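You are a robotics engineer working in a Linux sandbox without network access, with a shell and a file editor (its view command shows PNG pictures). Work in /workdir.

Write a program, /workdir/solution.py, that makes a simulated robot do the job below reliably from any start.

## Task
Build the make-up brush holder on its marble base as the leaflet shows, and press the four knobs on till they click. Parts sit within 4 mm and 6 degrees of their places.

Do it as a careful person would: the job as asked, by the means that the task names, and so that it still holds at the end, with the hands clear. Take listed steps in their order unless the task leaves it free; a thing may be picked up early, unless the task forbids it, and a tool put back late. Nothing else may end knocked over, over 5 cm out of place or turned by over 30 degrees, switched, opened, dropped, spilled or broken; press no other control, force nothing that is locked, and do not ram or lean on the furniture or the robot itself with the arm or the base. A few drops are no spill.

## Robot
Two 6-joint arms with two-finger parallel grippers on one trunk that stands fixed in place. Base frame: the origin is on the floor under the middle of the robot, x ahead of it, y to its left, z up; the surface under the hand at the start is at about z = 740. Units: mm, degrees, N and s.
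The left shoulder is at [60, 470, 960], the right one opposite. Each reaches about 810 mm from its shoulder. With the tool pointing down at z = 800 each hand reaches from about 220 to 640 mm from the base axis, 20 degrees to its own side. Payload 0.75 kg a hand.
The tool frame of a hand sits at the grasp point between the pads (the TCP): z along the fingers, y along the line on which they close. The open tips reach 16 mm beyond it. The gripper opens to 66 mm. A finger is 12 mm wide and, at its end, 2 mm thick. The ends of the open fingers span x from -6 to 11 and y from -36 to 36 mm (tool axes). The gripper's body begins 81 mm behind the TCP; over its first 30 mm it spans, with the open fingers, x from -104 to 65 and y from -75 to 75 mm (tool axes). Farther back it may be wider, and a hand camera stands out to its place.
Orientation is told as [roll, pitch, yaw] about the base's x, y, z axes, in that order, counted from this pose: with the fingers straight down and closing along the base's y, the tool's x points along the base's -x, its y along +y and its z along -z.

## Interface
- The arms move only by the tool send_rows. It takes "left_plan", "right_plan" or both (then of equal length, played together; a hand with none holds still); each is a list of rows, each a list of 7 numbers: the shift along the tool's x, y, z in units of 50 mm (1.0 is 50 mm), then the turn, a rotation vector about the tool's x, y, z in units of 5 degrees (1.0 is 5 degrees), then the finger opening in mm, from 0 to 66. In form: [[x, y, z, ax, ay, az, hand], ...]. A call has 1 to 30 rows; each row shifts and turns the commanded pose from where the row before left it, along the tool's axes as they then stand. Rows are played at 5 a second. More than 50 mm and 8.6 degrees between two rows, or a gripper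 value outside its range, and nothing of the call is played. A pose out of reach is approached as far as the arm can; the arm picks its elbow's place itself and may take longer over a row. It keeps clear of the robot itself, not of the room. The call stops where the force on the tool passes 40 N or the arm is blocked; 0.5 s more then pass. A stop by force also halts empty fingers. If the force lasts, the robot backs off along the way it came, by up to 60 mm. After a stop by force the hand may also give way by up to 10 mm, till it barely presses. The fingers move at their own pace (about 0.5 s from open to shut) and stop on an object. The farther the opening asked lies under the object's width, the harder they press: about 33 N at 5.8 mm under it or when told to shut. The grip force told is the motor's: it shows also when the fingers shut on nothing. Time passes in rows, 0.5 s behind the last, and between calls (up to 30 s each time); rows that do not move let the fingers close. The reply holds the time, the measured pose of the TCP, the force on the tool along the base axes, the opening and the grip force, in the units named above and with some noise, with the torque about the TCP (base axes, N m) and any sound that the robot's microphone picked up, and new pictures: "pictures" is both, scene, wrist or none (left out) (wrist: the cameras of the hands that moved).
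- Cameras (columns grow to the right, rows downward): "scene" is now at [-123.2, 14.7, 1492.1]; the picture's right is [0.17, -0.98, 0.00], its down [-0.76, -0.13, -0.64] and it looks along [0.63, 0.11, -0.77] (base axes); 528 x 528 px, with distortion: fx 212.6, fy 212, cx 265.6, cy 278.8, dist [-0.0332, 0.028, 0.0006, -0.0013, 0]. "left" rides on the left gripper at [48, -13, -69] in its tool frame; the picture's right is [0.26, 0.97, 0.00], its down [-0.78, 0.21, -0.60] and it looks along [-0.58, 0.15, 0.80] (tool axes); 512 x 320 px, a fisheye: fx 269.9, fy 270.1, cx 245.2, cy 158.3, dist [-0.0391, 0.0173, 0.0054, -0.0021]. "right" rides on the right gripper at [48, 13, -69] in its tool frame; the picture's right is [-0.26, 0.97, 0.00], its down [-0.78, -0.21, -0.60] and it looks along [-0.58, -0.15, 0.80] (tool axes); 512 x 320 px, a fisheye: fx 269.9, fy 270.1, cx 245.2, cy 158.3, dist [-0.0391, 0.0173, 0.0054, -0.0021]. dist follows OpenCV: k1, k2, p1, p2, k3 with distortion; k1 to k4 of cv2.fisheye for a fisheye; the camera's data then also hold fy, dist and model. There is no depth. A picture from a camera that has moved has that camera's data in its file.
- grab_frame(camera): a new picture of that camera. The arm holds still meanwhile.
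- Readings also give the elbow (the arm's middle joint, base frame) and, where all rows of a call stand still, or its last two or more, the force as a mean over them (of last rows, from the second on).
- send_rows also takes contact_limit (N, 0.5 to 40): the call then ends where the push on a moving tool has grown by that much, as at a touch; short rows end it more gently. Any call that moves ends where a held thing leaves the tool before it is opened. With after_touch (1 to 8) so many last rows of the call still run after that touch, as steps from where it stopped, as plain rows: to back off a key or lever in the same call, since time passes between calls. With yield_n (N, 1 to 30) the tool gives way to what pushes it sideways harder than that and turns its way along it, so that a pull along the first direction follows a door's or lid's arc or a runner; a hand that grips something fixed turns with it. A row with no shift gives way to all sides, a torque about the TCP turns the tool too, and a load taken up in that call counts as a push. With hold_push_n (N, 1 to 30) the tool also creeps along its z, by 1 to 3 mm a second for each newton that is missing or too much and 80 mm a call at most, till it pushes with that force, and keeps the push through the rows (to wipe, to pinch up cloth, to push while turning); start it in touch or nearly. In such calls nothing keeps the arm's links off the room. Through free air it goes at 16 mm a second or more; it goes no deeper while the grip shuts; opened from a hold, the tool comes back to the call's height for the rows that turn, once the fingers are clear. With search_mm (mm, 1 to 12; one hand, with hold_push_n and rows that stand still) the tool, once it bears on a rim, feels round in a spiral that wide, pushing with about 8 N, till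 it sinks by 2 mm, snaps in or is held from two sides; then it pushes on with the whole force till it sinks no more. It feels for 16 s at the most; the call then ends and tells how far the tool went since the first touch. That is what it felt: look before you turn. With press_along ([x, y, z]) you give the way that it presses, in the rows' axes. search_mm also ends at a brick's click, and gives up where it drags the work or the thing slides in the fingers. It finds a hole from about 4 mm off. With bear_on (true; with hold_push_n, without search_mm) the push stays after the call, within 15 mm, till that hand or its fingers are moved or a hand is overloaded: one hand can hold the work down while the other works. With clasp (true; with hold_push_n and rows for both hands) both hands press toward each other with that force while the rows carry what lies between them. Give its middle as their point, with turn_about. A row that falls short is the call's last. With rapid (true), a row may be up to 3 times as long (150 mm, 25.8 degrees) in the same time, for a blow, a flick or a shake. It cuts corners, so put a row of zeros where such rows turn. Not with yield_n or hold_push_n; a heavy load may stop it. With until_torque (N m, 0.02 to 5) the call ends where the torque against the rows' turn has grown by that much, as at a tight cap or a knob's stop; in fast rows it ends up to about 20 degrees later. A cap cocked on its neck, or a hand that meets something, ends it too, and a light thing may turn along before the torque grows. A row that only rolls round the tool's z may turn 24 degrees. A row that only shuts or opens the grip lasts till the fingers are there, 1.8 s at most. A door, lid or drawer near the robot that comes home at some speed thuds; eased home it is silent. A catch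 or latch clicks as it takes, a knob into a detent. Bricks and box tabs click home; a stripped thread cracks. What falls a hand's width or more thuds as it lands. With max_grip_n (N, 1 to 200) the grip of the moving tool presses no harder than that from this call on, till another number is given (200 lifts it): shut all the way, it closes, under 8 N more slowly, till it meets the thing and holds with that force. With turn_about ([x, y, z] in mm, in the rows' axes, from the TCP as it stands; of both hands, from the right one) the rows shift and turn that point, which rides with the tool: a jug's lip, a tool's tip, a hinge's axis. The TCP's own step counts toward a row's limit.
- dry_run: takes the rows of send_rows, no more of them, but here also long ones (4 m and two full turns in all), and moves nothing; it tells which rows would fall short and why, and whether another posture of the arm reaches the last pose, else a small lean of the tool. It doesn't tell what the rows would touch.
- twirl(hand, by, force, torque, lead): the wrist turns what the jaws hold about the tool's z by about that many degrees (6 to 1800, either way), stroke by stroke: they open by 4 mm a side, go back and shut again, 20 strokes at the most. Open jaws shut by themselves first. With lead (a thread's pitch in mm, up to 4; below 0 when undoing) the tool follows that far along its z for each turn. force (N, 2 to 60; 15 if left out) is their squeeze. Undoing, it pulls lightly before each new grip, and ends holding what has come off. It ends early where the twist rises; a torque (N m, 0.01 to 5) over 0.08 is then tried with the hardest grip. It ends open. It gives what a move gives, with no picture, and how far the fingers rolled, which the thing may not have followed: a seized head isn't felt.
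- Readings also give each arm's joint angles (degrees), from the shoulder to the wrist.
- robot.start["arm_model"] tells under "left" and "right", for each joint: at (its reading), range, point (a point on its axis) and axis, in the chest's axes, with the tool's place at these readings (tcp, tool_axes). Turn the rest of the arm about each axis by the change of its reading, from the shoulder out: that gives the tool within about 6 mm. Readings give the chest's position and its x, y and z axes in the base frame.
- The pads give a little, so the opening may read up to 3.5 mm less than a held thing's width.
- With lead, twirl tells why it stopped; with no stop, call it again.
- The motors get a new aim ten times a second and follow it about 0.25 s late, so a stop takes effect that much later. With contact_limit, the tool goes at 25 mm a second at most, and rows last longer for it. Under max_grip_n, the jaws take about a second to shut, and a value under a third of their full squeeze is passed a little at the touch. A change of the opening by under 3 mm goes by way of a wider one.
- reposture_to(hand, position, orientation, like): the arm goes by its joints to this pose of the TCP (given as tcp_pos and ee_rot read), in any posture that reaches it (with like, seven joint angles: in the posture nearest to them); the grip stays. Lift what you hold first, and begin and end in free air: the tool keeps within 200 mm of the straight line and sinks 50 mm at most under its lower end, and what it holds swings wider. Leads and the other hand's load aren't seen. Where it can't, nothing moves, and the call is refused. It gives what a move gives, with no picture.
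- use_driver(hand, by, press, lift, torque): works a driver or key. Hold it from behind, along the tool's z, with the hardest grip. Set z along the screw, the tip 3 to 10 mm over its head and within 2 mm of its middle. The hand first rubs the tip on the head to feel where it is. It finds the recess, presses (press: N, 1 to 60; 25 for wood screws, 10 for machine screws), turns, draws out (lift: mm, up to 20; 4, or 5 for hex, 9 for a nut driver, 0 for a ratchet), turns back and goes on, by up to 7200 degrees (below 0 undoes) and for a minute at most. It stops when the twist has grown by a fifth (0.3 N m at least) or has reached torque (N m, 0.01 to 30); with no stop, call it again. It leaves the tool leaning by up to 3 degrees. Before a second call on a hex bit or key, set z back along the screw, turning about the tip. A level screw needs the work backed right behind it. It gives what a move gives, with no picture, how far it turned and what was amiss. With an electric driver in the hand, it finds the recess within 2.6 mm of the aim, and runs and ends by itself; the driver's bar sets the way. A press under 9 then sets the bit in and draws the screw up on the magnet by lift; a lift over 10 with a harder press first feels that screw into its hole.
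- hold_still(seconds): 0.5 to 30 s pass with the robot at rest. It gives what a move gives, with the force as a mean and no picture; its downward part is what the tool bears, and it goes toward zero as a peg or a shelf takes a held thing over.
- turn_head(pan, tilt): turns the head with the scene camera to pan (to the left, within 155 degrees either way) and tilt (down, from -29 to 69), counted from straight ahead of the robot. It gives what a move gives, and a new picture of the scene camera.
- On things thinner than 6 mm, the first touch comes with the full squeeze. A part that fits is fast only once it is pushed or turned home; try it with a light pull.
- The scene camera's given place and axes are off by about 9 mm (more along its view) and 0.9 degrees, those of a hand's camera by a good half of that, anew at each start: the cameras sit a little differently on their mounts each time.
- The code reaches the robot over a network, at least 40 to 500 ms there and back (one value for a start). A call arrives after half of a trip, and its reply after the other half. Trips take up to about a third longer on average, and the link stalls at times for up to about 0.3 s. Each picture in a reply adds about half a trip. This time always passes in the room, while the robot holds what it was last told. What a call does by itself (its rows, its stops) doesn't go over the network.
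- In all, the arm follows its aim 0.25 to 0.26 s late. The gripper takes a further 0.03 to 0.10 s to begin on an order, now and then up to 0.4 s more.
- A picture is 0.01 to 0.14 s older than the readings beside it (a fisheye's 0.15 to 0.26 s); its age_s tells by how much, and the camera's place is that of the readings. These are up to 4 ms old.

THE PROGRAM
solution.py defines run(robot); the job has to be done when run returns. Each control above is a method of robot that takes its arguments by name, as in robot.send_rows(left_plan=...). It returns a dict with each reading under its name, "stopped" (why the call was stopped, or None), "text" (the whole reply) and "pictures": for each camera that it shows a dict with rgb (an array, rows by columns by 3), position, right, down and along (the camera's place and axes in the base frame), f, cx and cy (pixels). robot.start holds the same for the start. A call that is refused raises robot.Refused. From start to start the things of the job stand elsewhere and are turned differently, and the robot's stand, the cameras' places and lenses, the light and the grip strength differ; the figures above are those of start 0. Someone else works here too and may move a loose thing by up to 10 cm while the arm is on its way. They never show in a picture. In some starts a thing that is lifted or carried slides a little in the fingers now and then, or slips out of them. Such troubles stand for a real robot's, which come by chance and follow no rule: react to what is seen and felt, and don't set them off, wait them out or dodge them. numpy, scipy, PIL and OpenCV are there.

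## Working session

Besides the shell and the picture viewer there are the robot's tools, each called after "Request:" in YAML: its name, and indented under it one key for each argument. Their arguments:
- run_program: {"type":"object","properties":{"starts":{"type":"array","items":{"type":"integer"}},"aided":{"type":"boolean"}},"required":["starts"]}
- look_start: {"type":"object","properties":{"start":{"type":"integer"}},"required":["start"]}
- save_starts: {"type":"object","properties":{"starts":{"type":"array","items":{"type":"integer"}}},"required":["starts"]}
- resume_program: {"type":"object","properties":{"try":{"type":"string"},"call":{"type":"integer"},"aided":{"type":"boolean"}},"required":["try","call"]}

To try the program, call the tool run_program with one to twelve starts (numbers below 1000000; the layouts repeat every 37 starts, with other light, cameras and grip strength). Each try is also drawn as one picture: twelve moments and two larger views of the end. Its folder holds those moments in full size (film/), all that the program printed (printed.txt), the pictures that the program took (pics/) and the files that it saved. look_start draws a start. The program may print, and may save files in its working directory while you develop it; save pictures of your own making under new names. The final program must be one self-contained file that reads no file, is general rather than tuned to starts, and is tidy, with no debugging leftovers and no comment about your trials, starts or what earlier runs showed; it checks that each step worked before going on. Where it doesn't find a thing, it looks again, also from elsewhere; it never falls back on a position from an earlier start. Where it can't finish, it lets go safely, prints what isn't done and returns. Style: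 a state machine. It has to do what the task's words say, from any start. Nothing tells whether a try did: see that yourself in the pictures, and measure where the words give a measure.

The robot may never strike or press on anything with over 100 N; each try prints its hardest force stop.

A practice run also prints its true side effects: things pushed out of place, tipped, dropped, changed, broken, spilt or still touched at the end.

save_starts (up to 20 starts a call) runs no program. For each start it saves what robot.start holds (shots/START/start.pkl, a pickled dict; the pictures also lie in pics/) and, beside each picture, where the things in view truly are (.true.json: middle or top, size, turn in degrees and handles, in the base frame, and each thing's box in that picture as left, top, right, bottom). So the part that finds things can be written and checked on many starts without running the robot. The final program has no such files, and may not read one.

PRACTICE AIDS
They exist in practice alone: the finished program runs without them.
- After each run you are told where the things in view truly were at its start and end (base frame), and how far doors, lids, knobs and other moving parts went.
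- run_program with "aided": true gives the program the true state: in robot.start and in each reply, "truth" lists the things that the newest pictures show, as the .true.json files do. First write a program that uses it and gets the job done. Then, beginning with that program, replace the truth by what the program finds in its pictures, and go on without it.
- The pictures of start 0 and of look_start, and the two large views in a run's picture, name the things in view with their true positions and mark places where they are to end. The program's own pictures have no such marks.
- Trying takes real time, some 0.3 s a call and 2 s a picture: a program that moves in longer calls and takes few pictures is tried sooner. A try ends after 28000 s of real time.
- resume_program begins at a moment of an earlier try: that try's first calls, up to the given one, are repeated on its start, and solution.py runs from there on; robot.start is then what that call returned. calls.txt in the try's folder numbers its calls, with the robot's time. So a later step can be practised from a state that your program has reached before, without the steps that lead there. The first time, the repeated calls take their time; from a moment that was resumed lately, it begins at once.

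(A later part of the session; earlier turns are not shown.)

```bash
cd /workdir; cat src/g_fit.py
```

```text
# ---------------------------------------------------------------- seating a part

REST_LEAN = 19.0  # how far the white divider can lean in its groove
RAMP = 30.0  # how far the teal divider is tilted to catch it
ASIDE = 9.5  # how far off the white one's middle it does so
BASE_DOUBTS = [(k, k, 0, 0, 0, k) for k in (0.3, 2.5, 7.0)]
LEAN_DOUBTS = [(0.1, 0.1, 0.1, 0.5, 0.5, 0.2), (0.3, 0.3, 0.5, 2.0, 2.0, 0.6)]
SEAT_DOUBTS = {WHITE: [(0.2, 0.2, 0.2, 1.0, 0.1, 0.2), (0.3, 0.3, 0.7, 5.0, 0.3, 0.3)],
               FRAME: [(k, k, 0.3 * k, 0.2 * k, 0.2 * k, 0.4 * k) for k in (0.5, 2.5)],
               KNOB: [(k, k, k, 0, 0, 0) for k in (0.6, 2.0)]}


def confirm_base(views, base):
    """Finds the base, which may have been pushed, and with it the errors of the arms that look at it."""
    guesses = [guess(base, doubt) for doubt in BASE_DOUBTS] + [view.camera.parent.parent.loosen for view in views]
    if not confirm(views, base, guesses, need=0.42):
        raise Gone(base)


def confirm_seated(views, part):
    """Finds how a part stands in its seat; the white divider alone can lean far to either side."""
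    doubts = SEAT_DOUBTS.get(part.kind, LEAN_DOUBTS)
    guesses = [guess(part, doubt) for doubt in doubts]
    if part.kind is WHITE:
        guesses += [guess(part, doubts[-1], shift=frame(R=turn([lean, 0, 0]))) for lean in (-22, 22)]
    return confirm(views, part, guesses, part.kind.need)


def at_seat(kind, X):
    """Whether a part at this pose in its seat's frame is all the way down."""
    low, high = kind.shape.span()
    foot = apply(X, corners_of(low, high * (1, 1, 0)))
    return foot[:, 2].max() < kind.slack and norm(X[:2, 3]) < 4 and lean_of(X) < 6


def corner_pose(corner, tilt, inset, height):
    """A part tilted so that the given corner is lowest, and drawn back from that corner's walls."""
    sign = np.sign(corner[:2])
    return frame((*(-sign * inset), height)) @ about(corner, (-sign[1] * tilt[1], sign[0] * tilt[0], 0))


def stray(attempt):
    """After the first attempts, each aims a little beside the place where the seat was seen."""
    return (attempt > 1) * 1.3 * np.array([np.cos(2.4 * attempt), np.sin(2.4 * attempt), 0])


class Fitter:
    """Brings the part in a hand into its seat. Poses are those of the part, in the seat's frame."""

    def __init__(self, hand, base, seat, mates, sights):
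        self.hand, self.base, self.seat, self.mates, self.sights = hand, base, seat, mates, sights
        self.rig, self.part, self.kind, self.watcher = hand.rig, hand.load, hand.load.kind, hand.rig.other(hand)
        self.attempts, self.heard_before = 0, len(self.rig.sounds)

    def world(self):
        return self.base.pose() @ self.seat

    def tool(self, X):
        return self.world() @ X @ inverse(self.part.local)

    def pose(self, body=None):
        return inverse(self.world()) @ (body or self.part).pose()

    def height(self, point=(0, 0, 0)):
        return apply(self.pose(), point)[2]

    def over(self, mate, height):
        """The place on the seat's floor under a point of a mate's axis."""
        return apply(self.pose(mate), (0, 0, height)) * (1, 1, 0)

    def held_end(self):
        return np.sign(inverse(self.part.local)[0, 3])

    def engaged(self):
        return norm(self.pose()[:2, 3]) < 45 and self.height() < self.kind.entry + 20

    def towards_arm(self, axis):
        """1 if this axis of the seat points to the arm's shoulder, else -1."""
        return 1 if apply(inverse(self.world()), self.hand.chain.shoulder)[axis] > 0 else -1

    def seated(self):
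        return at_seat(self.kind, self.pose())

    def clicked(self):
        sounds = self.rig.sounds[self.heard_before:]
        return sounds.rfind("snap") > sounds.rfind("pop")

    def watch(self, shun=None):
        """Sets the other hand to see the seat from the side that this hand's camera cannot judge."""
        poses = [self.tool(raised(self.kind.entry + 12)), self.tool(np.eye(4))]
        if self.kind is TEAL:
            poses.append(self.tool(astride(white_lean(self), 85, RAMP * np.sign(white_lean(self)), 0)))

        def merit(eye):
            across = abs(unit((eye - self.world()[:3, 3])[:2]) @ unit(poses[1][:2, 1]))
            return -2 * abs(across - 0.8) - (0 if shun is None else 4 * (norm(eye - shun) < 70))

        go_look(self.watcher, apply(self.world(), self.sights), 160, 38, poses, merit)

    def look(self, slide=0.3):
        """Finds the base, the part in the fingers and its mates with both hands' cameras."""
        views = self.rig.look(self.watcher, self.hand)
        confirm_base(views, self.base)
        slides = [(k, 0.1, k, 0.2, k + 0.2, 0.2) for k in (slide, 3.0, 8.0)]
        guesses = [guess(self.part, doubt, self.hand.pose()) for doubt in slides]
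        guesses += [hand.chain.loosen for hand, view in zip((self.watcher, self.hand), views) if view.matched < 8]
        if self.kind is POST:
            guesses += [guess(self.part, slides[1], self.hand.pose(), raised(-drop)) for drop in (12, 24)]
        if self.kind is not KNOB:
            pad = apply(inverse(self.part.local), (3, 0, 8))
            swings = [about(pad, angle * self.part.local[1, :3]) for angle in (-11, 11, -22, 22, -33, 33)]
            guesses += [guess(self.part, slides[1], self.hand.pose(), swing) for swing in swings]
        if confirm(views[::-1], self.part, guesses, self.kind.need, 0.62 if self.kind is POST else 0.52) is False:
            raise Gone(self.part)
        for mate in self.mates:
            if confirm_seated(views, mate) is False and self.kind is TEAL and self.height() > 70:
                raise Gone(mate)

    def hover(self, X, point=(0, 0, 0), slack=0.8):
        self.hand.glide(self.tool(X), step=8)
        self.hand.settle(self.tool(X), apply(self.part.local, point), (slack, 1.2), tries=4)

    def press(self, *poses, step=1.5, push=(0, 0, 0)):
        self.hand.glide(*map(self.tool, poses), step=step, push=self.world()[:3, :3] @ push, free=False)

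    def trace(self, poses):
        """Goes through the poses, one a row."""
        self.hand.play([self.hand.angles(self.tool(X)) for X in poses], free=False)

    def lift(self, height):
        self.press(raised(height - self.height()) @ self.pose(), step=4)

    def drag(self, X, corner, way, depth):
        """Pushes a corner that rests on a rim ever harder towards its place in pose X. True if it dropped in.

        Each push goes sideways first and down afterwards, since the joints' friction differs for the two.
        """
        rim = self.height(corner)
        X = raised(rim - apply(X, corner)[2]) @ X
        for force in (0.5, 1.1, 1.8, 2.6):
            self.press(X, step=9, push=force * unit(way) - 1.5 * UP)
            if self.height(corner) > rim - 1.6:
                self.press(raised(-depth) @ X, step=9, push=force * unit(way))
            if self.height(corner) < rim - 1.6:
                return True
            if (apply(self.pose(), corner) - apply(X, corner)) @ unit(way) > 2.5:
                break
        return False

    def find_slot(self, slot, corner, tilt, inset, aside):
        """Rests the low corner of a rolled plate beside a slot and draws it across. True if it dropped in."""
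        def pose(offset, height):
            return slot @ corner_pose(corner, (tilt, 8), np.array([inset, offset]), height)

        self.hover(pose(aside, 2.5), corner, 1.0)
        self.press(pose(aside, -2))
        return self.drag(pose(0, 0), corner, corner[1] * slot[:3, 1], 3.2)


def seat_white(f, attempt):
    """One end goes into the groove and slides home; then the other end comes down."""
    end = np.array([38.5 * f.held_end(), 0, 0])
    if f.height() < GROOVE_DEPTH + 2:
        f.lift(GROOVE_DEPTH + 6)
    if not f.find_slot(raised(GROOVE_DEPTH), end + (0, PLATE_HALF * (-1) ** attempt, 0), 4, 3, 2.3 + attempt // 2 % 2):
        return False
    f.press(corner_pose(end, (4, 0), -1, -0.5), corner_pose(end, (0, 0), -1, -2), step=2, push=0.6 * unit(end))
    f.press(raised(-3))
    return True


def lean_white(f):
    """The white divider cannot stand by itself: it is leant as far as its groove allows, so that it does not topple."""
    way = -f.towards_arm(1)
    f.press(frame(R=turn([way * (REST_LEAN - 3), 0, 0])) @ raised(-2), step=4)
    return frame(R=turn([way * REST_LEAN, 0, 0]))


def white_lean(f):
    return np.degrees(np.arcsin(f.over(f.mates[0], 80)[0] / 80))


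def astride(lean, height, tilt, aside, off=0.0):
    """The teal divider, tilted, with the mouth of its slot at a height on a leaning white one."""
    return frame(R=turn([0, lean, 0])) @ frame((off, aside, height), turn([0, tilt - lean, 0]))


def expect_lean(f, lean):
    white, = f.mates
    white.put(f.base, f.seat @ frame(R=turn([0, lean, 0])) @ inverse(f.seat) @ white.seat, SEAT_DOUBTS[WHITE][0])


def holds_white(f):
    return norm(f.pose()[[0, 2], 3]) < 78.3 and abs(white_lean(f)) < 12


def catch_white(f, attempt):
    """The tilted lower edge is a ramp along which the white divider's top slides into the slot.

    It keeps well aside of the white divider's own slot, which would let that one fall back.
    """
    way, aside = np.sign(white_lean(f)), ASIDE * f.towards_arm(1)
    off = -way * (2.0, 0.7, 3.0)[attempt % 3]
    f.hover(astride(white_lean(f), 87, way * RAMP, 1.7 * aside, off), slack=3.7)
    f.look()
    f.hover(astride(white_lean(f), 84, way * RAMP, 1.7 * aside, off), slack=0.7)
    f.press(astride(white_lean(f), 78.5, way * RAMP, 1.7 * aside, off))
    f.press(astride(way * 5, 77, way * RAMP, aside), step=2)
    f.press(astride(way * 5, 75, way * 5, aside), step=5)
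    expect_lean(f, np.degrees(np.arcsin(f.pose()[0, 3] / 76)))
    f.look()
    if not holds_white(f):
        lean = way * REST_LEAN
        f.press(astride(lean, 78.5, lean, aside), astride(lean, 87, lean, aside), step=2)
        expect_lean(f, lean)


def seat_teal(f, attempt):
    """Its slot takes the white divider by the top edge and stands it up; then the slots meet, and down it goes."""
    if f.height() > 60:
        if not holds_white(f):
            catch_white(f, attempt)
        if not holds_white(f):
            return False
        lean, aside = 0.6 * white_lean(f), ASIDE * f.towards_arm(1)
        f.press(astride(lean, 66, lean, aside), astride(0, 44, 0, aside), step=3)
        expect_lean(f, 0)
        f.look()
    if f.height() > 37:
        if not f.find_slot(raised(40), np.array([0, -PLATE_HALF * f.towards_arm(1), 40]), 0, 0, 1.8 + attempt % 3):
            return False
        f.press(raised(32), step=2)
        f.press(raised(9), step=3)
    end = np.array([38.5 * f.held_end(), 0, 0])
    for swing in (0, 1.5, 2.5):
        def pose(inset, height, tilt, k):
            return frame(yaw=swing * np.sin(0.75 * k)) @ corner_pose(end, (tilt, 0), inset, height)

        f.press(pose(0.5, GROOVE_DEPTH + 1, 1, 0))
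        steps = np.linspace(0, 1, 14 if swing else 5)[1:]
        f.trace([pose(0.5, 4 - 5 * t, 1, 17 * t) for t in steps]
                + [pose(-0.5, -1 - 2 * t, 1 - t, 17 * t) for t in steps])
        f.press(raised(-4))
        if f.seated():
            return True
    return False


def seat_post(f, attempt):
    """The lowest corner goes in first and slides into the socket's corner; then the post is stood up."""
    wrist = unit(apply(inverse(f.world()), backed(f.hand.pose(), Chain.HAND)[:3, 3])[:2])
    things = f.rig.obstacles(f.part)

    def merit(corner):
        T = f.tool(corner_pose(corner, (6, 6), 0, SOCKET_DEPTH))
        return corner[:2] @ wrist + 2 * min(ease(f.hand, T), 8) + 3 * min(room(T, f.hand.width, things), 4)

    corner = sorted(square(POST_HALF, 0, (POST_HALF,)), key=merit, reverse=True)[attempt % 3 == 2]

    def pose(inset, height, tilt=6):
        return frame(stray(attempt)) @ corner_pose(corner, (tilt, tilt), inset, SOCKET_DEPTH + height)

    if f.height() < SOCKET_DEPTH + 2:
        f.lift(SOCKET_DEPTH + 5)
    f.hover(pose(3.2, 3), corner, 1.0)
    f.press(pose(3.2, -3.5))
    if not f.drag(pose(-0.5, 0), corner, corner, 4) and f.height(corner) > SOCKET_DEPTH - 3.5:
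        return False
    f.press(pose(-1.2, -8, 3), step=2, push=0.6 * unit(corner))
    f.press(raised(3), raised(-2.5), step=2)
    return True


def seat_pane(f, attempt):
    """One corner goes into a post's groove, then the other; then the pane slides down."""
    end = np.array([39.5 * f.held_end(), 0, 0])

    def tops():
        return sorted((f.over(post, POST_BODY) for post in f.mates), key=lambda top: top[0])

    def mouth():
        first, second = tops()
        return frame((first + second) / 2 + POST_TOP * UP, yaw=bearing(second - first))

    def pose(inset, height, tilt, yaw=0.0):
        return mouth() @ about(end, (0, 0, yaw)) @ corner_pose(end, (tilt, 0), inset, height)

    if f.height() < POST_TOP + 3:
        f.lift(POST_TOP + 6)
    if f.height() > POST_TOP + 12:
        f.hover(pose(0.3, 21, 0), end, 1.0)
        f.hover(pose(0.7, 3, 3), end, 1.0)
        f.look()
    if attempt % 3 < 2:
        f.hover(pose(0.7, 2.5, 3), end, 0.5)
        f.press(pose(0.7, -4.5, 3))
    else:
        f.find_slot(mouth(), end + (0, PLATE_HALF * (-1) ** attempt, 0), 3, 0.7, 1.8)
    if f.height(end) > POST_TOP - 1.8:
        return False
    for yaw in (0, 0.7, -0.7):
        f.press(pose(-0.6, -4, 3, yaw), pose(-0.6, -6.5, 0, yaw), step=1)
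        if f.height() < POST_TOP - 3:
            break
        f.press(pose(0, -4, 4.5))
    else:
        return False
    f.press(raised(62), step=3)
    f.look()
    if norm(np.subtract(*tops())) > 2 * PITCH + 2.6:
        return False
    for height in (44, 26, 10, -3):
        f.press(raised(height), step=4.5)
        if f.height() > max(height, 0) + 5:
            return False
    return True


def slip_over(f, pins, attempt):
    """Lowers a part with holes onto pins whose middle is given by a function. True if it went on."""
    entry = f.kind.entry
    if f.height() < entry + 2:
        f.lift(entry + 4)
    if not attempt:
        f.hover(frame(pins() + (entry + 3) * UP), slack=1.2)
        f.look()
    middle = pins() + stray(attempt)
    f.hover(frame(middle + (entry + 3) * UP), slack=0.7)
    f.press(frame(middle + (entry - 7) * UP))
    if f.height() > entry - 4:
        f.trace([frame(middle + (k / 9 * np.cos(k), k / 9 * np.sin(k), entry - 7)) for k in range(19)])
    if f.height() > entry - 4:
        return False
    f.press(frame(pins() - 3 * UP), step=2)
    return True


def seat_frame(f, attempt):
    return slip_over(f, lambda: np.mean([f.over(post, POST_HEIGHT) for post in f.mates], 0), attempt)


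def seat_knob(f, attempt):
    """The knob goes over the pin that stands out of the frame, and is pressed till it clicks."""
    def pin():
        holes = apply(f.pose(f.mates[0]), square(PITCH, 0, (PITCH,))) * (1, 1, 0)
        return min(holes, key=norm)

    if f.clicked() or slip_over(f, pin, attempt):
        for force in (3, 6, 10, 15):
            if not f.clicked():
                f.press(frame(pin() - 3 * UP), push=-force * UP)
    return f.clicked()


ROUTINES = {WHITE: seat_white, TEAL: seat_teal, POST: seat_post, PANE: seat_pane, FRAME: seat_frame, KNOB: seat_knob}
```

```bash
cd /workdir; cat src/d_hand.py src/e_plan.py src/f_parts.py
```

```text
# ---------------------------------------------------------------- the arms

class Trouble(Exception):
    """A step did not work."""


class Gone(Trouble):
    """A thing does not show where it should."""

    def __init__(self, thing):
        super().__init__(f"the {thing.name} is not where it should be")
        self.thing = thing


class Unclear(Trouble):
    """A knob does not look as it should; it may lie on its side."""


def between(A, B, step, angle):
    """Evenly spaced poses from A (left out) to B."""
    v = gap(A, B)
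    count = int(max(1, np.ceil(norm(v[:3]) / step), np.ceil(norm(v[3:]) / angle)))
    return [nudged(A, v * k / count) for k in range(1, count + 1)]


class Hand:
    """One arm: its estimated true pose, and moves that allow for its sag and friction."""

    MOUNTS = {"left": frame([48, -13, -69], turn([-31.14, -23.97, 72.46])),
              "right": frame([48, 13, -69], turn([-25.67, -33.36, 100.8]))}
    MOUNT_SIGMAS = [2.7, 2.7, 7.0, 0.3, 0.35, 0.3]
    PLAY = [0.45, 0.45, 0.5, 0.12, 0.12, 0.08]
    STIFFNESS = np.array([50, 265, 227, 10, 37, 10]) * RAD

    def __init__(self, rig, side):
        self.rig, self.side, self.sign = rig, side, 1 if side == "left" else -1
        shoulder = np.array(rig.robot.start["chest position"]) + (60, 470 * self.sign, 0)
        self.chain = Chain(rig.belief, shoulder)
        self.tool, self.camera = Body(rig.belief, "tool"), Body(rig.belief, "camera")
        self.tool.put(self.chain, np.eye(4), self.PLAY)
        self.camera.put(self.tool, self.MOUNTS[side], self.MOUNT_SIGMAS)
        self.reading = self.aim = read_pose(rig.robot.start, side)
        self.opening, self.load, self.fell_short, self.calibrated = 66.0, None, False, False
        self.read(rig.robot.start)

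    def read(self, reply):
        reading = read_pose(reply, self.side)
        moved = gap(self.reading, reading)
        self.tool.fade(np.exp(-norm(moved[:3]) / 150 - norm(moved[3:]) / 30 - 0.002), self.PLAY)
        self.reading, self.chain.q = reading, self.chain.solve(reading)
        self.width = reply[self.side + "_width"]

    def pose(self):
        return self.tool.pose()

    def angles(self, T):
        """What the joints read when the tool truly stands at T."""
        q = self.chain.solve(T @ inverse(self.tool.local))
        return q - self.chain.error(q)

    def aim_for(self, q, step, push):
        """The command that brings the joints, by the given step, to q and pushes there with a force."""
        loads = self.chain.loads(q)
        sag = np.array([0, 0.15 * loads[0], 0.1 * loads[1], 0, 0, 0])
        friction = np.array([0.08, 0.11 * abs(loads[0]), 0.45, 0.12, 0.15, 0.18])
        torque = push @ self.chain.jacobian(q, self.chain.forward(q)[:3, 3])[:3] / RAD / 1000
        strain = torque / self.STIFFNESS
        return self.chain.forward(q - sag + np.tanh((step + strain) / 0.08) * friction + strain)

    def rows_to(self, aim):
        rows = []
        for T in between(self.aim, aim, 45.0, 8.0):
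            v = gap(self.aim, T).reshape(2, 3) @ self.aim[:3, :3]
            rows.append([*(v[0] / 50).tolist(), *(v[1] / 5).tolist(), float(self.opening)])
            self.aim = T
        return rows

    def send(self, rows, **options):
        for first in range(0, len(rows), 30):
            plan = {self.side + "_plan": rows[first:first + 30]}
            reply = self.rig.call("send_rows", pictures="none", **plan, **options)
            if reply["stopped"]:
                self.aim = self.reading
                raise Trouble(f"the {self.side} arm was stopped: {reply['stopped']}")
            self.fell_short |= "out of reach" in reply["text"]
            if self.load and not self.holds(self.load.kind):
                raise Trouble(f"the {self.load.name} slipped")

    def holds(self, kind):
        return abs(self.width - kind.width) < (1.2 if kind.width < 5 else 2.5)

    def rows_for(self, angles, push):
        rows, last = [], self.chain.q
        for q, force in zip(angles, np.broadcast_to(push, (len(angles), 3))):
            rows += self.rows_to(self.aim_for(q, q - last, force))
            last = q
        return rows

    def can_play(self, angles):
        """Asks the robot whether the way is clear of its own body."""
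        aim = self.aim
        rows = self.rows_for(angles[::-1][::1 + len(angles) // 14][::-1], np.zeros(3))
        self.aim = aim
        return "every row is in reach" in self.rig.robot.dry_run(**{self.side + "_plan": rows[:30]})["text"]

    def play(self, angles, push=(0, 0, 0), free=True):
        """Takes the joints through the given readings, one a row; in free air it learns from the miss."""
        self.fell_short = False
        self.send(self.rows_for(angles, push))
        miss = self.chain.q - angles[-1]
        if self.fell_short:
            self.aim = self.aim_for(self.chain.q, np.zeros(6), np.zeros(3))
        elif free:
            gain = np.clip(abs(miss).max() / 1.5, 0.35, 0.9)
            self.aim = self.chain.forward(self.chain.solve(self.aim) + gain * miss)

    def glide(self, *poses, step=15.0, **options):
        """Moves in straight lines through true poses."""
        path = [self.pose()]
        for T in poses:
            path += between(path[-1], T, step, step / 3)
        self.play([self.angles(T) for T in path[1:]], **options)

    def settle(self, goal, tip=(0, 0, 0), slack=(0.7, 1.5), tries=6):
        """Corrects until a point of the tool is at its place, sideways and in height."""
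        for _ in range(tries):
            miss = apply(goal, tip) - apply(self.pose(), tip)
            if norm(miss[:2]) < slack[0] and abs(miss[2]) < slack[1] and norm(gap(self.pose(), goal)[3:]) < 0.7:
                return
            self.glide(goal)

    def grip(self, opening, rows=2):
        self.opening = opening
        self.send([[0.0] * 6 + [float(opening)]] * rows)

    def jump(self, T):
        """Goes to a pose in free air by the robot's own planner, which also fixes the command."""
        angles = Rotation.from_matrix(T[:3, :3] @ DOWN).as_euler("xyz", degrees=True)
        self.rig.call("reposture_to", hand=self.side, position=T[:3, 3].tolist(), orientation=angles.tolist())
        self.aim = T


class Rig:
    """The robot with its cameras, and the things that it knows of."""

    def __init__(self, robot):
        self.robot, self.belief, self.things, self.sounds, self.woods = robot, Belief(), [], "", {}
        self.left, self.right = self.hands = Hand(self, "left"), Hand(self, "right")
        self.stands = [Body(self.belief, "stand") for _ in range(3)]
        self.add("deck", DECK).put(None, np.eye(4), np.zeros(6))

    def call(self, name, **arguments):
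        reply = getattr(self.robot, name)(**arguments)
        for hand in self.hands:
            hand.read(reply)
        self.sounds += f" {reply.get('heard') or ''}"
        return reply

    def other(self, hand):
        return self.right if hand is self.left else self.left

    def add(self, name, shape):
        self.things.append(Body(self.belief, name, shape))
        return self.things[-1]

    def obstacles(self, *but):
        return [thing for thing in self.things if thing.found() and thing not in but]

    def hulls(self, viewer=None, fingers=True):
        hulls = []
        for hand in self.hands:
            own = hand is viewer
            pieces = list(BODY_HULLS[:3] if own else BODY_HULLS)
            pieces += finger_hulls(hand.width) if fingers or not own else []
            hulls += [apply(hand.pose(), piece) for piece in pieces]
        return hulls

    def pictures(self, *hands):
        plans = {hand.side + "_plan": [[0.0] * 6 + [float(hand.opening)]] for hand in hands}
        pictures = self.call("send_rows", pictures="wrist", **plans)["pictures"]
        return [pictures[hand.side] for hand in hands]

    def look(self, *hands):
        """The views from the hands' cameras, taken at rest."""
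        pictures = self.pictures(*hands)
        return [View(pic, hand.camera, self.obstacles(), self.hulls(hand)) for hand, pic in zip(hands, pictures)]

    def shoot(self, hand, stand):
        """The colours of a view whose camera stays behind on a stand when the hand moves on."""
        shot = Colours(self.look(hand)[0], self.woods)
        stand.put(hand.camera, np.eye(4), np.zeros(6))
        stand.join(None)
        shot.view.camera = stand
        return shot

    def calibrate(self, hand):
        """Finds how the camera sits on its mount from the outline of the fingers at three openings."""
        shots, results = [], []
        for opening in (34.0, 50.0, 66.0):
            hand.grip(opening, 3)
            view = View(*self.pictures(hand), hand.camera, [], self.hulls(hand, fingers=False))
            shots.append((view, fingers_shape(hand.width)))
        start = self.belief.save()
        for first, shift in itertools.product(range(len(shots)), (0, -9, 9)):
            self.belief.restore(start)
            hand.camera.local = hand.camera.local @ raised(shift)
            for view, hand.tool.shape in shots[first:] + shots[:first]:
                view.fit([hand.tool])
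            results.append((np.mean([view.support for view, _ in shots]) - abs(shift) / 900, self.belief.save()))
        support, best = max(results, key=lambda result: result[0])
        hand.calibrated = support > 0.72
        self.belief.restore(best if hand.calibrated else start)
        hand.camera.loosen([0.2, 0.2, 0.2, 0, 0, 0])


# ---------------------------------------------------------------- finding room for the arms

def cloud_of(hulls, spacing):
    """Points spread over the edges and diagonals of convex pieces."""
    points = [np.linspace(a, b, int(norm(b - a) / spacing) + 2)
              for hull in map(np.array, hulls) for k, a in enumerate(hull) for b in hull[:k]]
    points = np.concatenate(points)
    return points[np.unique(np.round(points / (0.7 * spacing)), axis=0, return_index=True)[1]]


def skin_of(box, margin, spacing):
    """Points spread over the faces of a box that has been widened by a margin."""
    low, high = np.min(box, 0) - margin, np.max(box, 0) + margin
    ticks = [np.linspace(a, b, int((b - a) / spacing) + 2) for a, b in zip(low, high)]
    grid = np.array(list(itertools.product(*ticks)))
    return grid[((grid == low) | (grid == high)).any(1)]


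BODY_CLOUD = np.concatenate([skin_of(box, 7.0, 18.0) for box in BODY_HULLS])
FINGER_CLOUD = np.r_[cloud_of(FINGER_HULLS[:1], 7.0), cloud_of(FINGER_HULLS[1:], 16.0)]


def hand_cloud(width):
    finger = FINGER_CLOUD + (0, width / 2, 0)
    return np.r_[finger, finger * (1, -1, 1), BODY_CLOUD]


def clearance(points, things, enough=40.0):
    """The least distance from the points to the things."""
    least = enough
    for thing in things:
        T, boxes = thing.pose(), np.array(thing.shape.boxes, float)
        span = apply(T, corners_of(*thing.shape.span()))
        near = points[((points > span.min(0) - least) & (points < span.max(0) + least)).all(1)]
        if len(near):
            P = apply(inverse(T), near)
            outside = np.maximum(boxes[:, None, 0] - P, P - boxes[:, None, 1])
            depth = np.minimum(outside.max(-1), 0)
            least = min(least, (np.linalg.norm(np.maximum(outside, 0), axis=-1) + depth).min())
    return least


def arm_spheres(hand, T):
    """Centres and radii of balls that hold the forearm and the hand."""
    _, joints, _ = hand.chain.walk(hand.chain.solve(T))
    on_hand = np.array([(0, 0, -160, 42), (0, 0, -110, 45), (0, -50, -95, 36), (0, 50, -95, 36), (-72, 0, -108, 48),
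                        (45, 0, -78, 38), (0, -30, -50, 38), (0, 30, -50, 38), (0, -22, -5, 26), (0, 22, -5, 26)])
    forearm = np.c_[np.linspace(joints[2], joints[3], 7), np.full(7, 50.0)]
    return np.r_[forearm, np.c_[apply(T, on_hand[:, :3]), on_hand[:, 3]]]


def arm_gap(first, second):
    apart = np.linalg.norm(first[:, None, :3] - second[None, :, :3], axis=-1)
    return (apart - first[:, None, 3] - second[None, :, 3]).min()


def ease(hand, T):
    """How many degrees the arm has to spare at this pose; below 0 it is out of reach."""
    q = hand.angles(T)
    return min((q - hand.chain.LOWEST).min(), (hand.chain.HIGHEST - q).min())


def room(T, width, things, load=None):
    """The clearance that a hand, and its load, have at this pose."""
    points = hand_cloud(width)
    if load is not None:
        points = np.r_[points, apply(load.local, load.shape.cloud())]
    points = apply(T, points)
    return min(clearance(points, things), points[:, 2].min() - TABLE_Z + 4)


# Rise, pull towards the shoulder, and the share of the way at each end that does nothing else.
DETOURS = ((0, 0, 0), (40, 0, 0), (40, 0, 0.2), (40, 50, 0), (90, 0, 0), (90, 0, 0.25), (90, 50, 0), (130, 0, 0.25),
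           (90, 110, 0), (150, 60, 0), (150, 30, 0.25), (150, 130, 0), (180, 70, 0.25), (220, 160, 0), (230, 110, 0.25))


def route(hand, goal):
    """Joint readings that lead to a true pose, over or round what is in the way; None if there are none."""
    rig, chain = hand.rig, hand.chain
    other, things = rig.other(hand), rig.obstacles(hand.load)
    spheres = arm_spheres(other, other.pose())
    if arm_gap(arm_spheres(hand, goal), spheres) < 0:
        return None
    start, end = chain.q, hand.angles(goal)
    count = max(2, norm(gap(hand.pose(), goal)[:3]) / 22, abs(end - start).max() / 6)

    def margin(T):
        return min(room(T, hand.width, things, hand.load), arm_gap(arm_spheres(hand, T), spheres))

    ends = [(T, min(margin(T) - 1, 10)) for T in (hand.pose(), goal)]

    def safe(q, enough):
        T = chain.forward(q + chain.error(q))
        wanted = min(least + 0.25 * norm(gap(E, T) * (1, 1, 0, 2, 2, 2)) for E, least in ends)
        return q[2] > min(22, start[2] - 1) and q[4] > min(8, start[4] - 1) and margin(T) > min(wanted, enough)

    for enough, (rise, pull, wait) in itertools.product((22, 11), DETOURS):
        path = []
        for t in np.linspace(0, 1, int(count / (1 - wait) + norm([rise, pull]) / 14) + 1)[1:]:
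            s = np.clip((t - wait) / (1 - 2 * wait), 0, 1)
            T = chain.forward(start + (3 - 2 * s) * s * s * (end - start))
            inward = unit((chain.shoulder - T[:3, 3]) * (1, 1, 0))
            height = min(1, min(t, 1 - t) / (wait or 0.25))
            path.append(chain.solve(shifted(T, height * rise * UP + height ** 3 * pull * inward)))
            if not safe(path[-1], enough):
                break
        else:
            if hand.can_play(path):
                return path
    return None


def rest_pose(hand):
    return frame(hand.chain.shoulder + (240, -130 * hand.sign, 60), hand_axes(-15 * hand.sign))


def give_way(hand):
    """Draws an empty hand back to its own side. False if it cannot go, or is there already."""
    out = hand.load is None and norm(hand.pose()[:2, 3] - hand.chain.shoulder[:2]) > 300
    path = out and route(hand, rest_pose(hand))
    if path:
        hand.play(path)
    return bool(path)


def travel(hand, goal):
    """Takes the hand through free air to a true pose; the other arm gives way if it has to."""
    path = route(hand, goal) or give_way(hand.rig.other(hand)) and route(hand, goal)
    if not path:
        raise Trouble(f"no free way for the {hand.side} arm")
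    hand.play(path)


def sight_pose(hand, target, heading, tilt, distance, off_axis=42.0):
    """The tool's pose from which its camera sees the target between the open fingers."""
    R, eye = hand_axes(heading, tilt), hand.camera.local[:3, 3]
    line = unit(np.array([-np.sin(off_axis * RAD), -eye[1] / 110, np.cos(off_axis * RAD)]))
    return frame(target - R @ (eye + distance * line), R)


def lookouts(hand, points, distance, pitch, avoid=(), merit=None):
    """Poses from which the hand's camera sees the points, clear of the other arm's poses; best first."""
    rig, target = hand.rig, np.mean(points, 0)
    other, things = rig.other(hand), rig.obstacles(hand.load)
    taken = [arm_spheres(other, T) for T in (other.pose(), *avoid)]
    outward, options = bearing(target - hand.chain.shoulder), []
    for swing in range(-105, 106, 15):
        for steeper in (-10, 0, 10, 20, 32):
            for farther in (0, 30, 70, 120, 200):
                view = 90 - pitch - steeper
                off_axis = min(42.0, max(view + 5, 25))
                T = sight_pose(hand, target, outward + swing, view - off_axis, distance + farther, off_axis)
                eye = (T @ hand.camera.local)[:3, 3]
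                score = -abs(steeper) / 20 - farther / 50 - abs(swing) / 200 + (merit(eye) if merit else 0)
                options.append((norm(gap(hand.pose(), T)[:3]) / 400 - score, len(options), T, eye))
    heapq.heapify(options)
    while options:
        cost, index, T, eye = heapq.heappop(options)
        if eye is None:
            if min(arm_gap(arm_spheres(hand, T), spheres) for spheres in taken) > 25:
                if room(T, 66.0, things, hand.load) > 25:
                    yield T
        elif ease(hand, T) > 3:
            heapq.heappush(options, (cost + 4 * blocked(eye, points, things).mean(), index, T, None))


def go_look(hand, points, distance, pitch, avoid=(), merit=None):
    """Takes the hand, wide open, to where it sees the points."""
    for T in itertools.islice(lookouts(hand, np.reshape(points, (-1, 3)), distance, pitch, avoid, merit), 0, 12, 2):
        if norm(gap(hand.pose(), T)[:3]) < 8 and norm(gap(hand.pose(), T)[3:]) < 3:
            return
        path = route(hand, T)
        if path:
            hand.opening = 66.0
            hand.play(path)
            return
    if not give_way(hand.rig.other(hand)):
        raise Trouble(f"no place from which the {hand.side} hand can look")
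    go_look(hand, points, distance, pitch, avoid, merit)


def make_way(hand, *poses):
    """Draws the other hand back if its arm is too near to these poses."""
    other = hand.rig.other(hand)
    if min(arm_gap(arm_spheres(hand, T), arm_spheres(other, other.pose())) for T in poses) < 25:
        travel(other, rest_pose(other))


def backed(T, distance):
    return T @ raised(-distance)


def let_go(hand, distance=45.0):
    """Takes the strain off the arm, opens the fingers a little and draws them back."""
    hand.load = None
    with contextlib.suppress(Trouble):
        hand.glide(hand.pose(), free=False)
    hand.grip(min(66.0, max(hand.opening, hand.width + 12)))
    hand.glide(backed(hand.pose(), distance), step=7, free=False)


# ---------------------------------------------------------------- the parts and how they are held

QUARTERS = (0, 90, 180, 270)
TILTS = (0, 15, 25, 32, 39, 46)
STEEP_TILTS = (-75, -60, -53, 46, 53, 60, 75, 90)  # for parts that lie on their sides
FLAT_TILTS = (-135, -120, -105, -90, 105, 120, 135)  # for those that can only be moved to a better place
POST_TOP = POST_BODY - SOCKET_DEPTH
PIN_LENGTH = POST_HEIGHT - POST_BODY
KNOB_DOUBT = np.array([4, 4, 0.6, 0, 0, 8])


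class Kind:
    """A sort of part.

    width is what the fingers read on it, entry the length of its way into the seat and slack how
    high it may stand there; need is the share of its edges that must show.
    Grasps are pairs of a cost and the tool's pose in the part's frame.
    """

    def __init__(self, name, shape, width, entry, slack, grasps):
        self.name, self.shape, self.width, self.entry, self.slack = name, shape, width, entry, slack
        self.opening, self.need = 22.0 if width < 5 else 32.0, 0.3 if shape.faint > 0.07 else 0.24
        self.grasps = sorted(grasps, key=lambda option: option[0])


class Part(Body):
    def __init__(self, rig, kind):
        super().__init__(rig.belief, kind.name, kind.shape)
        self.kind, self.seat, self.origin, self.studies = kind, None, None, 0
        rig.things.append(self)

    def centre(self):
        return apply(self.pose(), np.mean(self.shape.span(), 0))

    def go_back(self):
        """Is taken to be where it was picked up."""
        self.put(*self.origin, [0.6, 0.6, 0.3, 1.0, 1.0, 1.0])


def pinch(point, heading, tilt, pad=(4, 0, 16)):
    """The tool's pose with a point of its pads, by default the tip, at the given point."""
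    return frame(point, hand_axes(heading, tilt)) @ frame(-np.array(pad))


def plate_grasps(height, offset):
    return [(0.2 * abs(tilt), frame(yaw=yaw) @ pinch((-offset, 0, height - 19), 0, tilt))
            for yaw in (0, 180) for tilt in (0, -12, 12, -24, 24)]


DIVIDER_GRASPS = plate_grasps(80, 19)
POST_GRASPS = [(0.15 * (tilt + z - 70), pinch((0, 0, z), yaw, tilt, (3, 0, 7)))
               for yaw in QUARTERS for tilt in TILTS for z in (60, 70, 82)]
POST_GRASPS += [(0.2 * abs(tilt) + 2, pinch((0, 0, z), yaw, tilt, (3, 0, 11.5)))
                for yaw in QUARTERS for tilt in STEEP_TILTS + FLAT_TILTS for z in (52, 66, 80)]
FRAME_GRASPS = [(0.15 * tilt, frame(yaw=yaw) @ pinch((0, 45.5 * side, -3), 0, tilt, (5, 0, 16)))
                for yaw in QUARTERS for side in (-1, 1) for tilt in TILTS]
KNOB_GRASPS = [(0.15 * tilt, pinch((0, 0, 3.5 + tilt / 30), yaw, tilt, (3, 0, 15)))
               for yaw in range(0, 360, 20) for tilt in TILTS]
KNOB_GRASPS += [(0.2 * abs(tilt) + 2, pinch((0, 0, 6.5), yaw, tilt, (3, 0, 12.5)))
                for yaw in range(0, 360, 20) for tilt in STEEP_TILTS + FLAT_TILTS]
KNOB_GRASPS += [(28, frame((0, 0, 8.5), hand_axes(yaw, 90) @ turn([0, 0, roll])) @ frame((-3, 0, -12.5)))
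                for yaw in range(0, 360, 10) for roll in (-90, 90)]
BASE_GRASPS = [(0.3 * tilt, frame(yaw=yaw) @ pinch((56.1, y, -6), heading, tilt))
               for yaw in QUARTERS for y in (-PITCH, PITCH) for heading in (-90, 90) for tilt in (0, 12, 24)]

BASE = Kind("marble base", base_shape(), 7.4, 0, 0, BASE_GRASPS)
WHITE = Kind("white divider", plate_shape(DIVIDER_SIZE, OFF_WHITE, GREY, (40, 80), 0.05), 2.0, 4, 2.3, DIVIDER_GRASPS)
TEAL = Kind("teal divider", plate_shape(DIVIDER_SIZE, OFF_TEAL, GREEN, (0, 40)), 2.0, 80, 2.3, DIVIDER_GRASPS)
POST = Kind("post", post_shape(), 15.2, SOCKET_DEPTH, 4.0, POST_GRASPS)
PANE = Kind("pink pane", plate_shape(PANE_SIZE, OFF_PINK, PINK), 2.0, 100, 4.0, plate_grasps(83, 18))
FRAME = Kind("top frame", frame_shape(), 16.4, PIN_LENGTH, 3.5, FRAME_GRASPS)
KNOB = Kind("knob", knob_shape(), 16.6, 10, 3.5, KNOB_GRASPS)


def lying(part, floor, heading):
    """The pose of a post or knob that lies with its middle over a point of the floor, its head along heading."""
    half = KNOB_RADIUS if part.kind is KNOB else POST_HALF
    return frame(floor + half * UP, yaw=heading) @ frame(R=turn([0, 90, 0])) @ frame(-np.mean(part.shape.span(), 0))


def grips(hand, part):
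    """The grasps with which the hand can take the part: cost, degrees to spare, clearance and grasp."""
    things = hand.rig.obstacles(part)
    for cost, grasp in part.kind.grasps:
        G = part.pose() @ grasp
        if G[2, 2] < -0.5 and abs(G[2, 1]) < 0.6:
            spare = min(ease(hand, G), ease(hand, shifted(G, 60 * UP)) + 5, 18)
            free = spare > 0 and min(6, *(room(backed(G, back), part.kind.opening, things) for back in (0, 25, 50)))
            if spare > 0 and free > -0.5:
                yield cost + 15 * abs(G[2, 1]), spare, free, grasp


def plan_move(hand, part, seats, options=None):
    """The best score, grasp and number of a seat (a world pose) for taking the part to one of the seats."""
    kind, things, best = part.kind, hand.rig.obstacles(part), (-np.inf, None, None)
    for cost, spare, free, grasp in grips(hand, part) if options is None else options:
        if lean_of(part.pose()) < 5 and 17 - cost < best[0]:
            break
        for index, seat in enumerate(seats if 0.6 * spare + free - cost > best[0] else []):
            X = seat @ grasp
            both = min(spare, ease(hand, X), ease(hand, shifted(X, (kind.entry + 12) * UP)) + 3)
            score = 0.6 * both - cost - abs(hand.angles(X)[5]) / 60
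            if both > 0 and score + free > best[0]:
                least = min(free, room(X, kind.width + 10, things))
                if least > -0.5 and score + least > best[0]:
                    best = score + least, grasp, index
    return best


def stages(part, spot):
    """The ways in which the part can be left on a spot of the table, each as a list of like poses."""
    if part.kind is KNOB:
        yield [frame(spot, yaw=yaw) for yaw in range(0, 360, 40)]
    if part.kind is POST or part.kind is KNOB and lean_of(part.pose()) > 45:
        for heading in range(0, 360, 30):
            yield [lying(part, spot, heading) @ frame(yaw=yaw) for yaw in QUARTERS]
    if part.kind is FRAME:
        yield [frame(spot, yaw=yaw) for yaw in range(0, 360, 30)]


def sight(hand, part, doubt):
    """Checks with the hand's camera that the part is still there, and finds just where."""
    view, = hand.rig.look(hand)
    colours = Colours(view, hand.rig.woods)
    if part.kind is KNOB:
        return sight_knob(colours, part)
    guesses = [guess(part, k * np.array([1, 1, 0.3, 0.5, 0.5, 0.6]), frame(part.centre())) for k in (doubt, 4)]
    if not confirm([view], part, guesses, need=0.64 if part.kind is BASE else 0.3) or colours.shows(part) is False:
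        raise Gone(part)


def sight_knob(colours, knob):
    """One picture may cast doubt on how a knob rests, but the less so the more often it has been studied."""
    guesses = [guess(knob, KNOB_DOUBT, frame(knob.centre()))] + (knob_guesses(knob) if knob.studies < 2 else [])
    number = confirm([colours.view], knob, guesses, enough=0.72, bias=0.15 * knob.studies - 0.05)
    if not number:
        raise Gone(knob)
    if number > 1 or not knob.studies and colours.shows(knob) is False:
        raise Unclear("the knob may lie on its side")


def knob_guesses(knob):
    """Guesses that a knob stands, or lies in one of the directions in which it is not thought to."""
    middle, now = knob.centre(), knob.pose()
    floor = middle - (8.0 if lean_of(now) < 45 else KNOB_RADIUS) * UP
    poses = [frame(floor)] + [lying(knob, floor, heading) for heading in range(0, 360, 30)]
    return [guess(knob, KNOB_DOUBT, frame(middle), inverse(now) @ T) for T in poses if T[:3, 2] @ now[:3, 2] < 0.9]


def reach_for(hand, part, grasp, opening, near):
    """Brings the open fingers round the part, with a look from afar and one from near."""
    make_way(hand, part.pose() @ grasp, backed(part.pose() @ grasp, 60))
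    hand.opening = opening + 14
    travel(hand, backed(part.pose() @ grasp, 60))
    sight(hand, part, 1.0)
    hand.opening = opening
    hand.glide(backed(part.pose() @ grasp, near))
    sight(hand, part, 0.3)
    hand.settle(backed(part.pose() @ grasp, near), slack=(near / 15, 2.5))
    hand.glide(part.pose() @ grasp, step=near / 4)


def close_on(hand, part):
    hand.grip(0, 3)
    if not hand.holds(part.kind):
        raise Trouble(f"the fingers missed the {part.name}")
    hand.load = part


def pick(hand, part, grasp):
    """Takes the part and lifts it clear."""
    reach_for(hand, part, grasp, part.kind.opening, 28)
    hand.settle(part.pose() @ grasp, slack=(1.2, 1.5), tries=2)
    close_on(hand, part)
    offset = twist_of(inverse(hand.pose()) @ part.pose() @ grasp) * (1, 0, 1, 0, part.kind is not KNOB, 0)
    part.origin = part.parent, part.local
    part.put(hand.tool, twist(offset) @ inverse(grasp), np.zeros(6))
    part.loosen([0.8, 0.25, 0.8, 0.6, 1.5, 0.6], about=hand.pose())
    start = hand.pose()
    hand.play([hand.angles(shifted(start, z * UP)) for z in (3, 7, 12, 18, 26, 36, 45)], free=False)


def set_down(hand, T):
    """Lowers the load to a pose and leaves it there."""
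    part = hand.load
    above = shifted(T, 25 * UP) @ inverse(part.local)
    make_way(hand, above, T @ inverse(part.local))
    travel(hand, above)
    hand.settle(above)
    hand.glide(shifted(T, -2.5 * UP) @ inverse(part.local), step=4, free=False)
    part.put(None, shifted(T, (part.place() - T[:3, 3]) * (1, 1, 0)), np.zeros(6))
    part.loosen([2, 2, 0.5, 0.1, 0.1, 1], frame(part.place()))
    let_go(hand)
```

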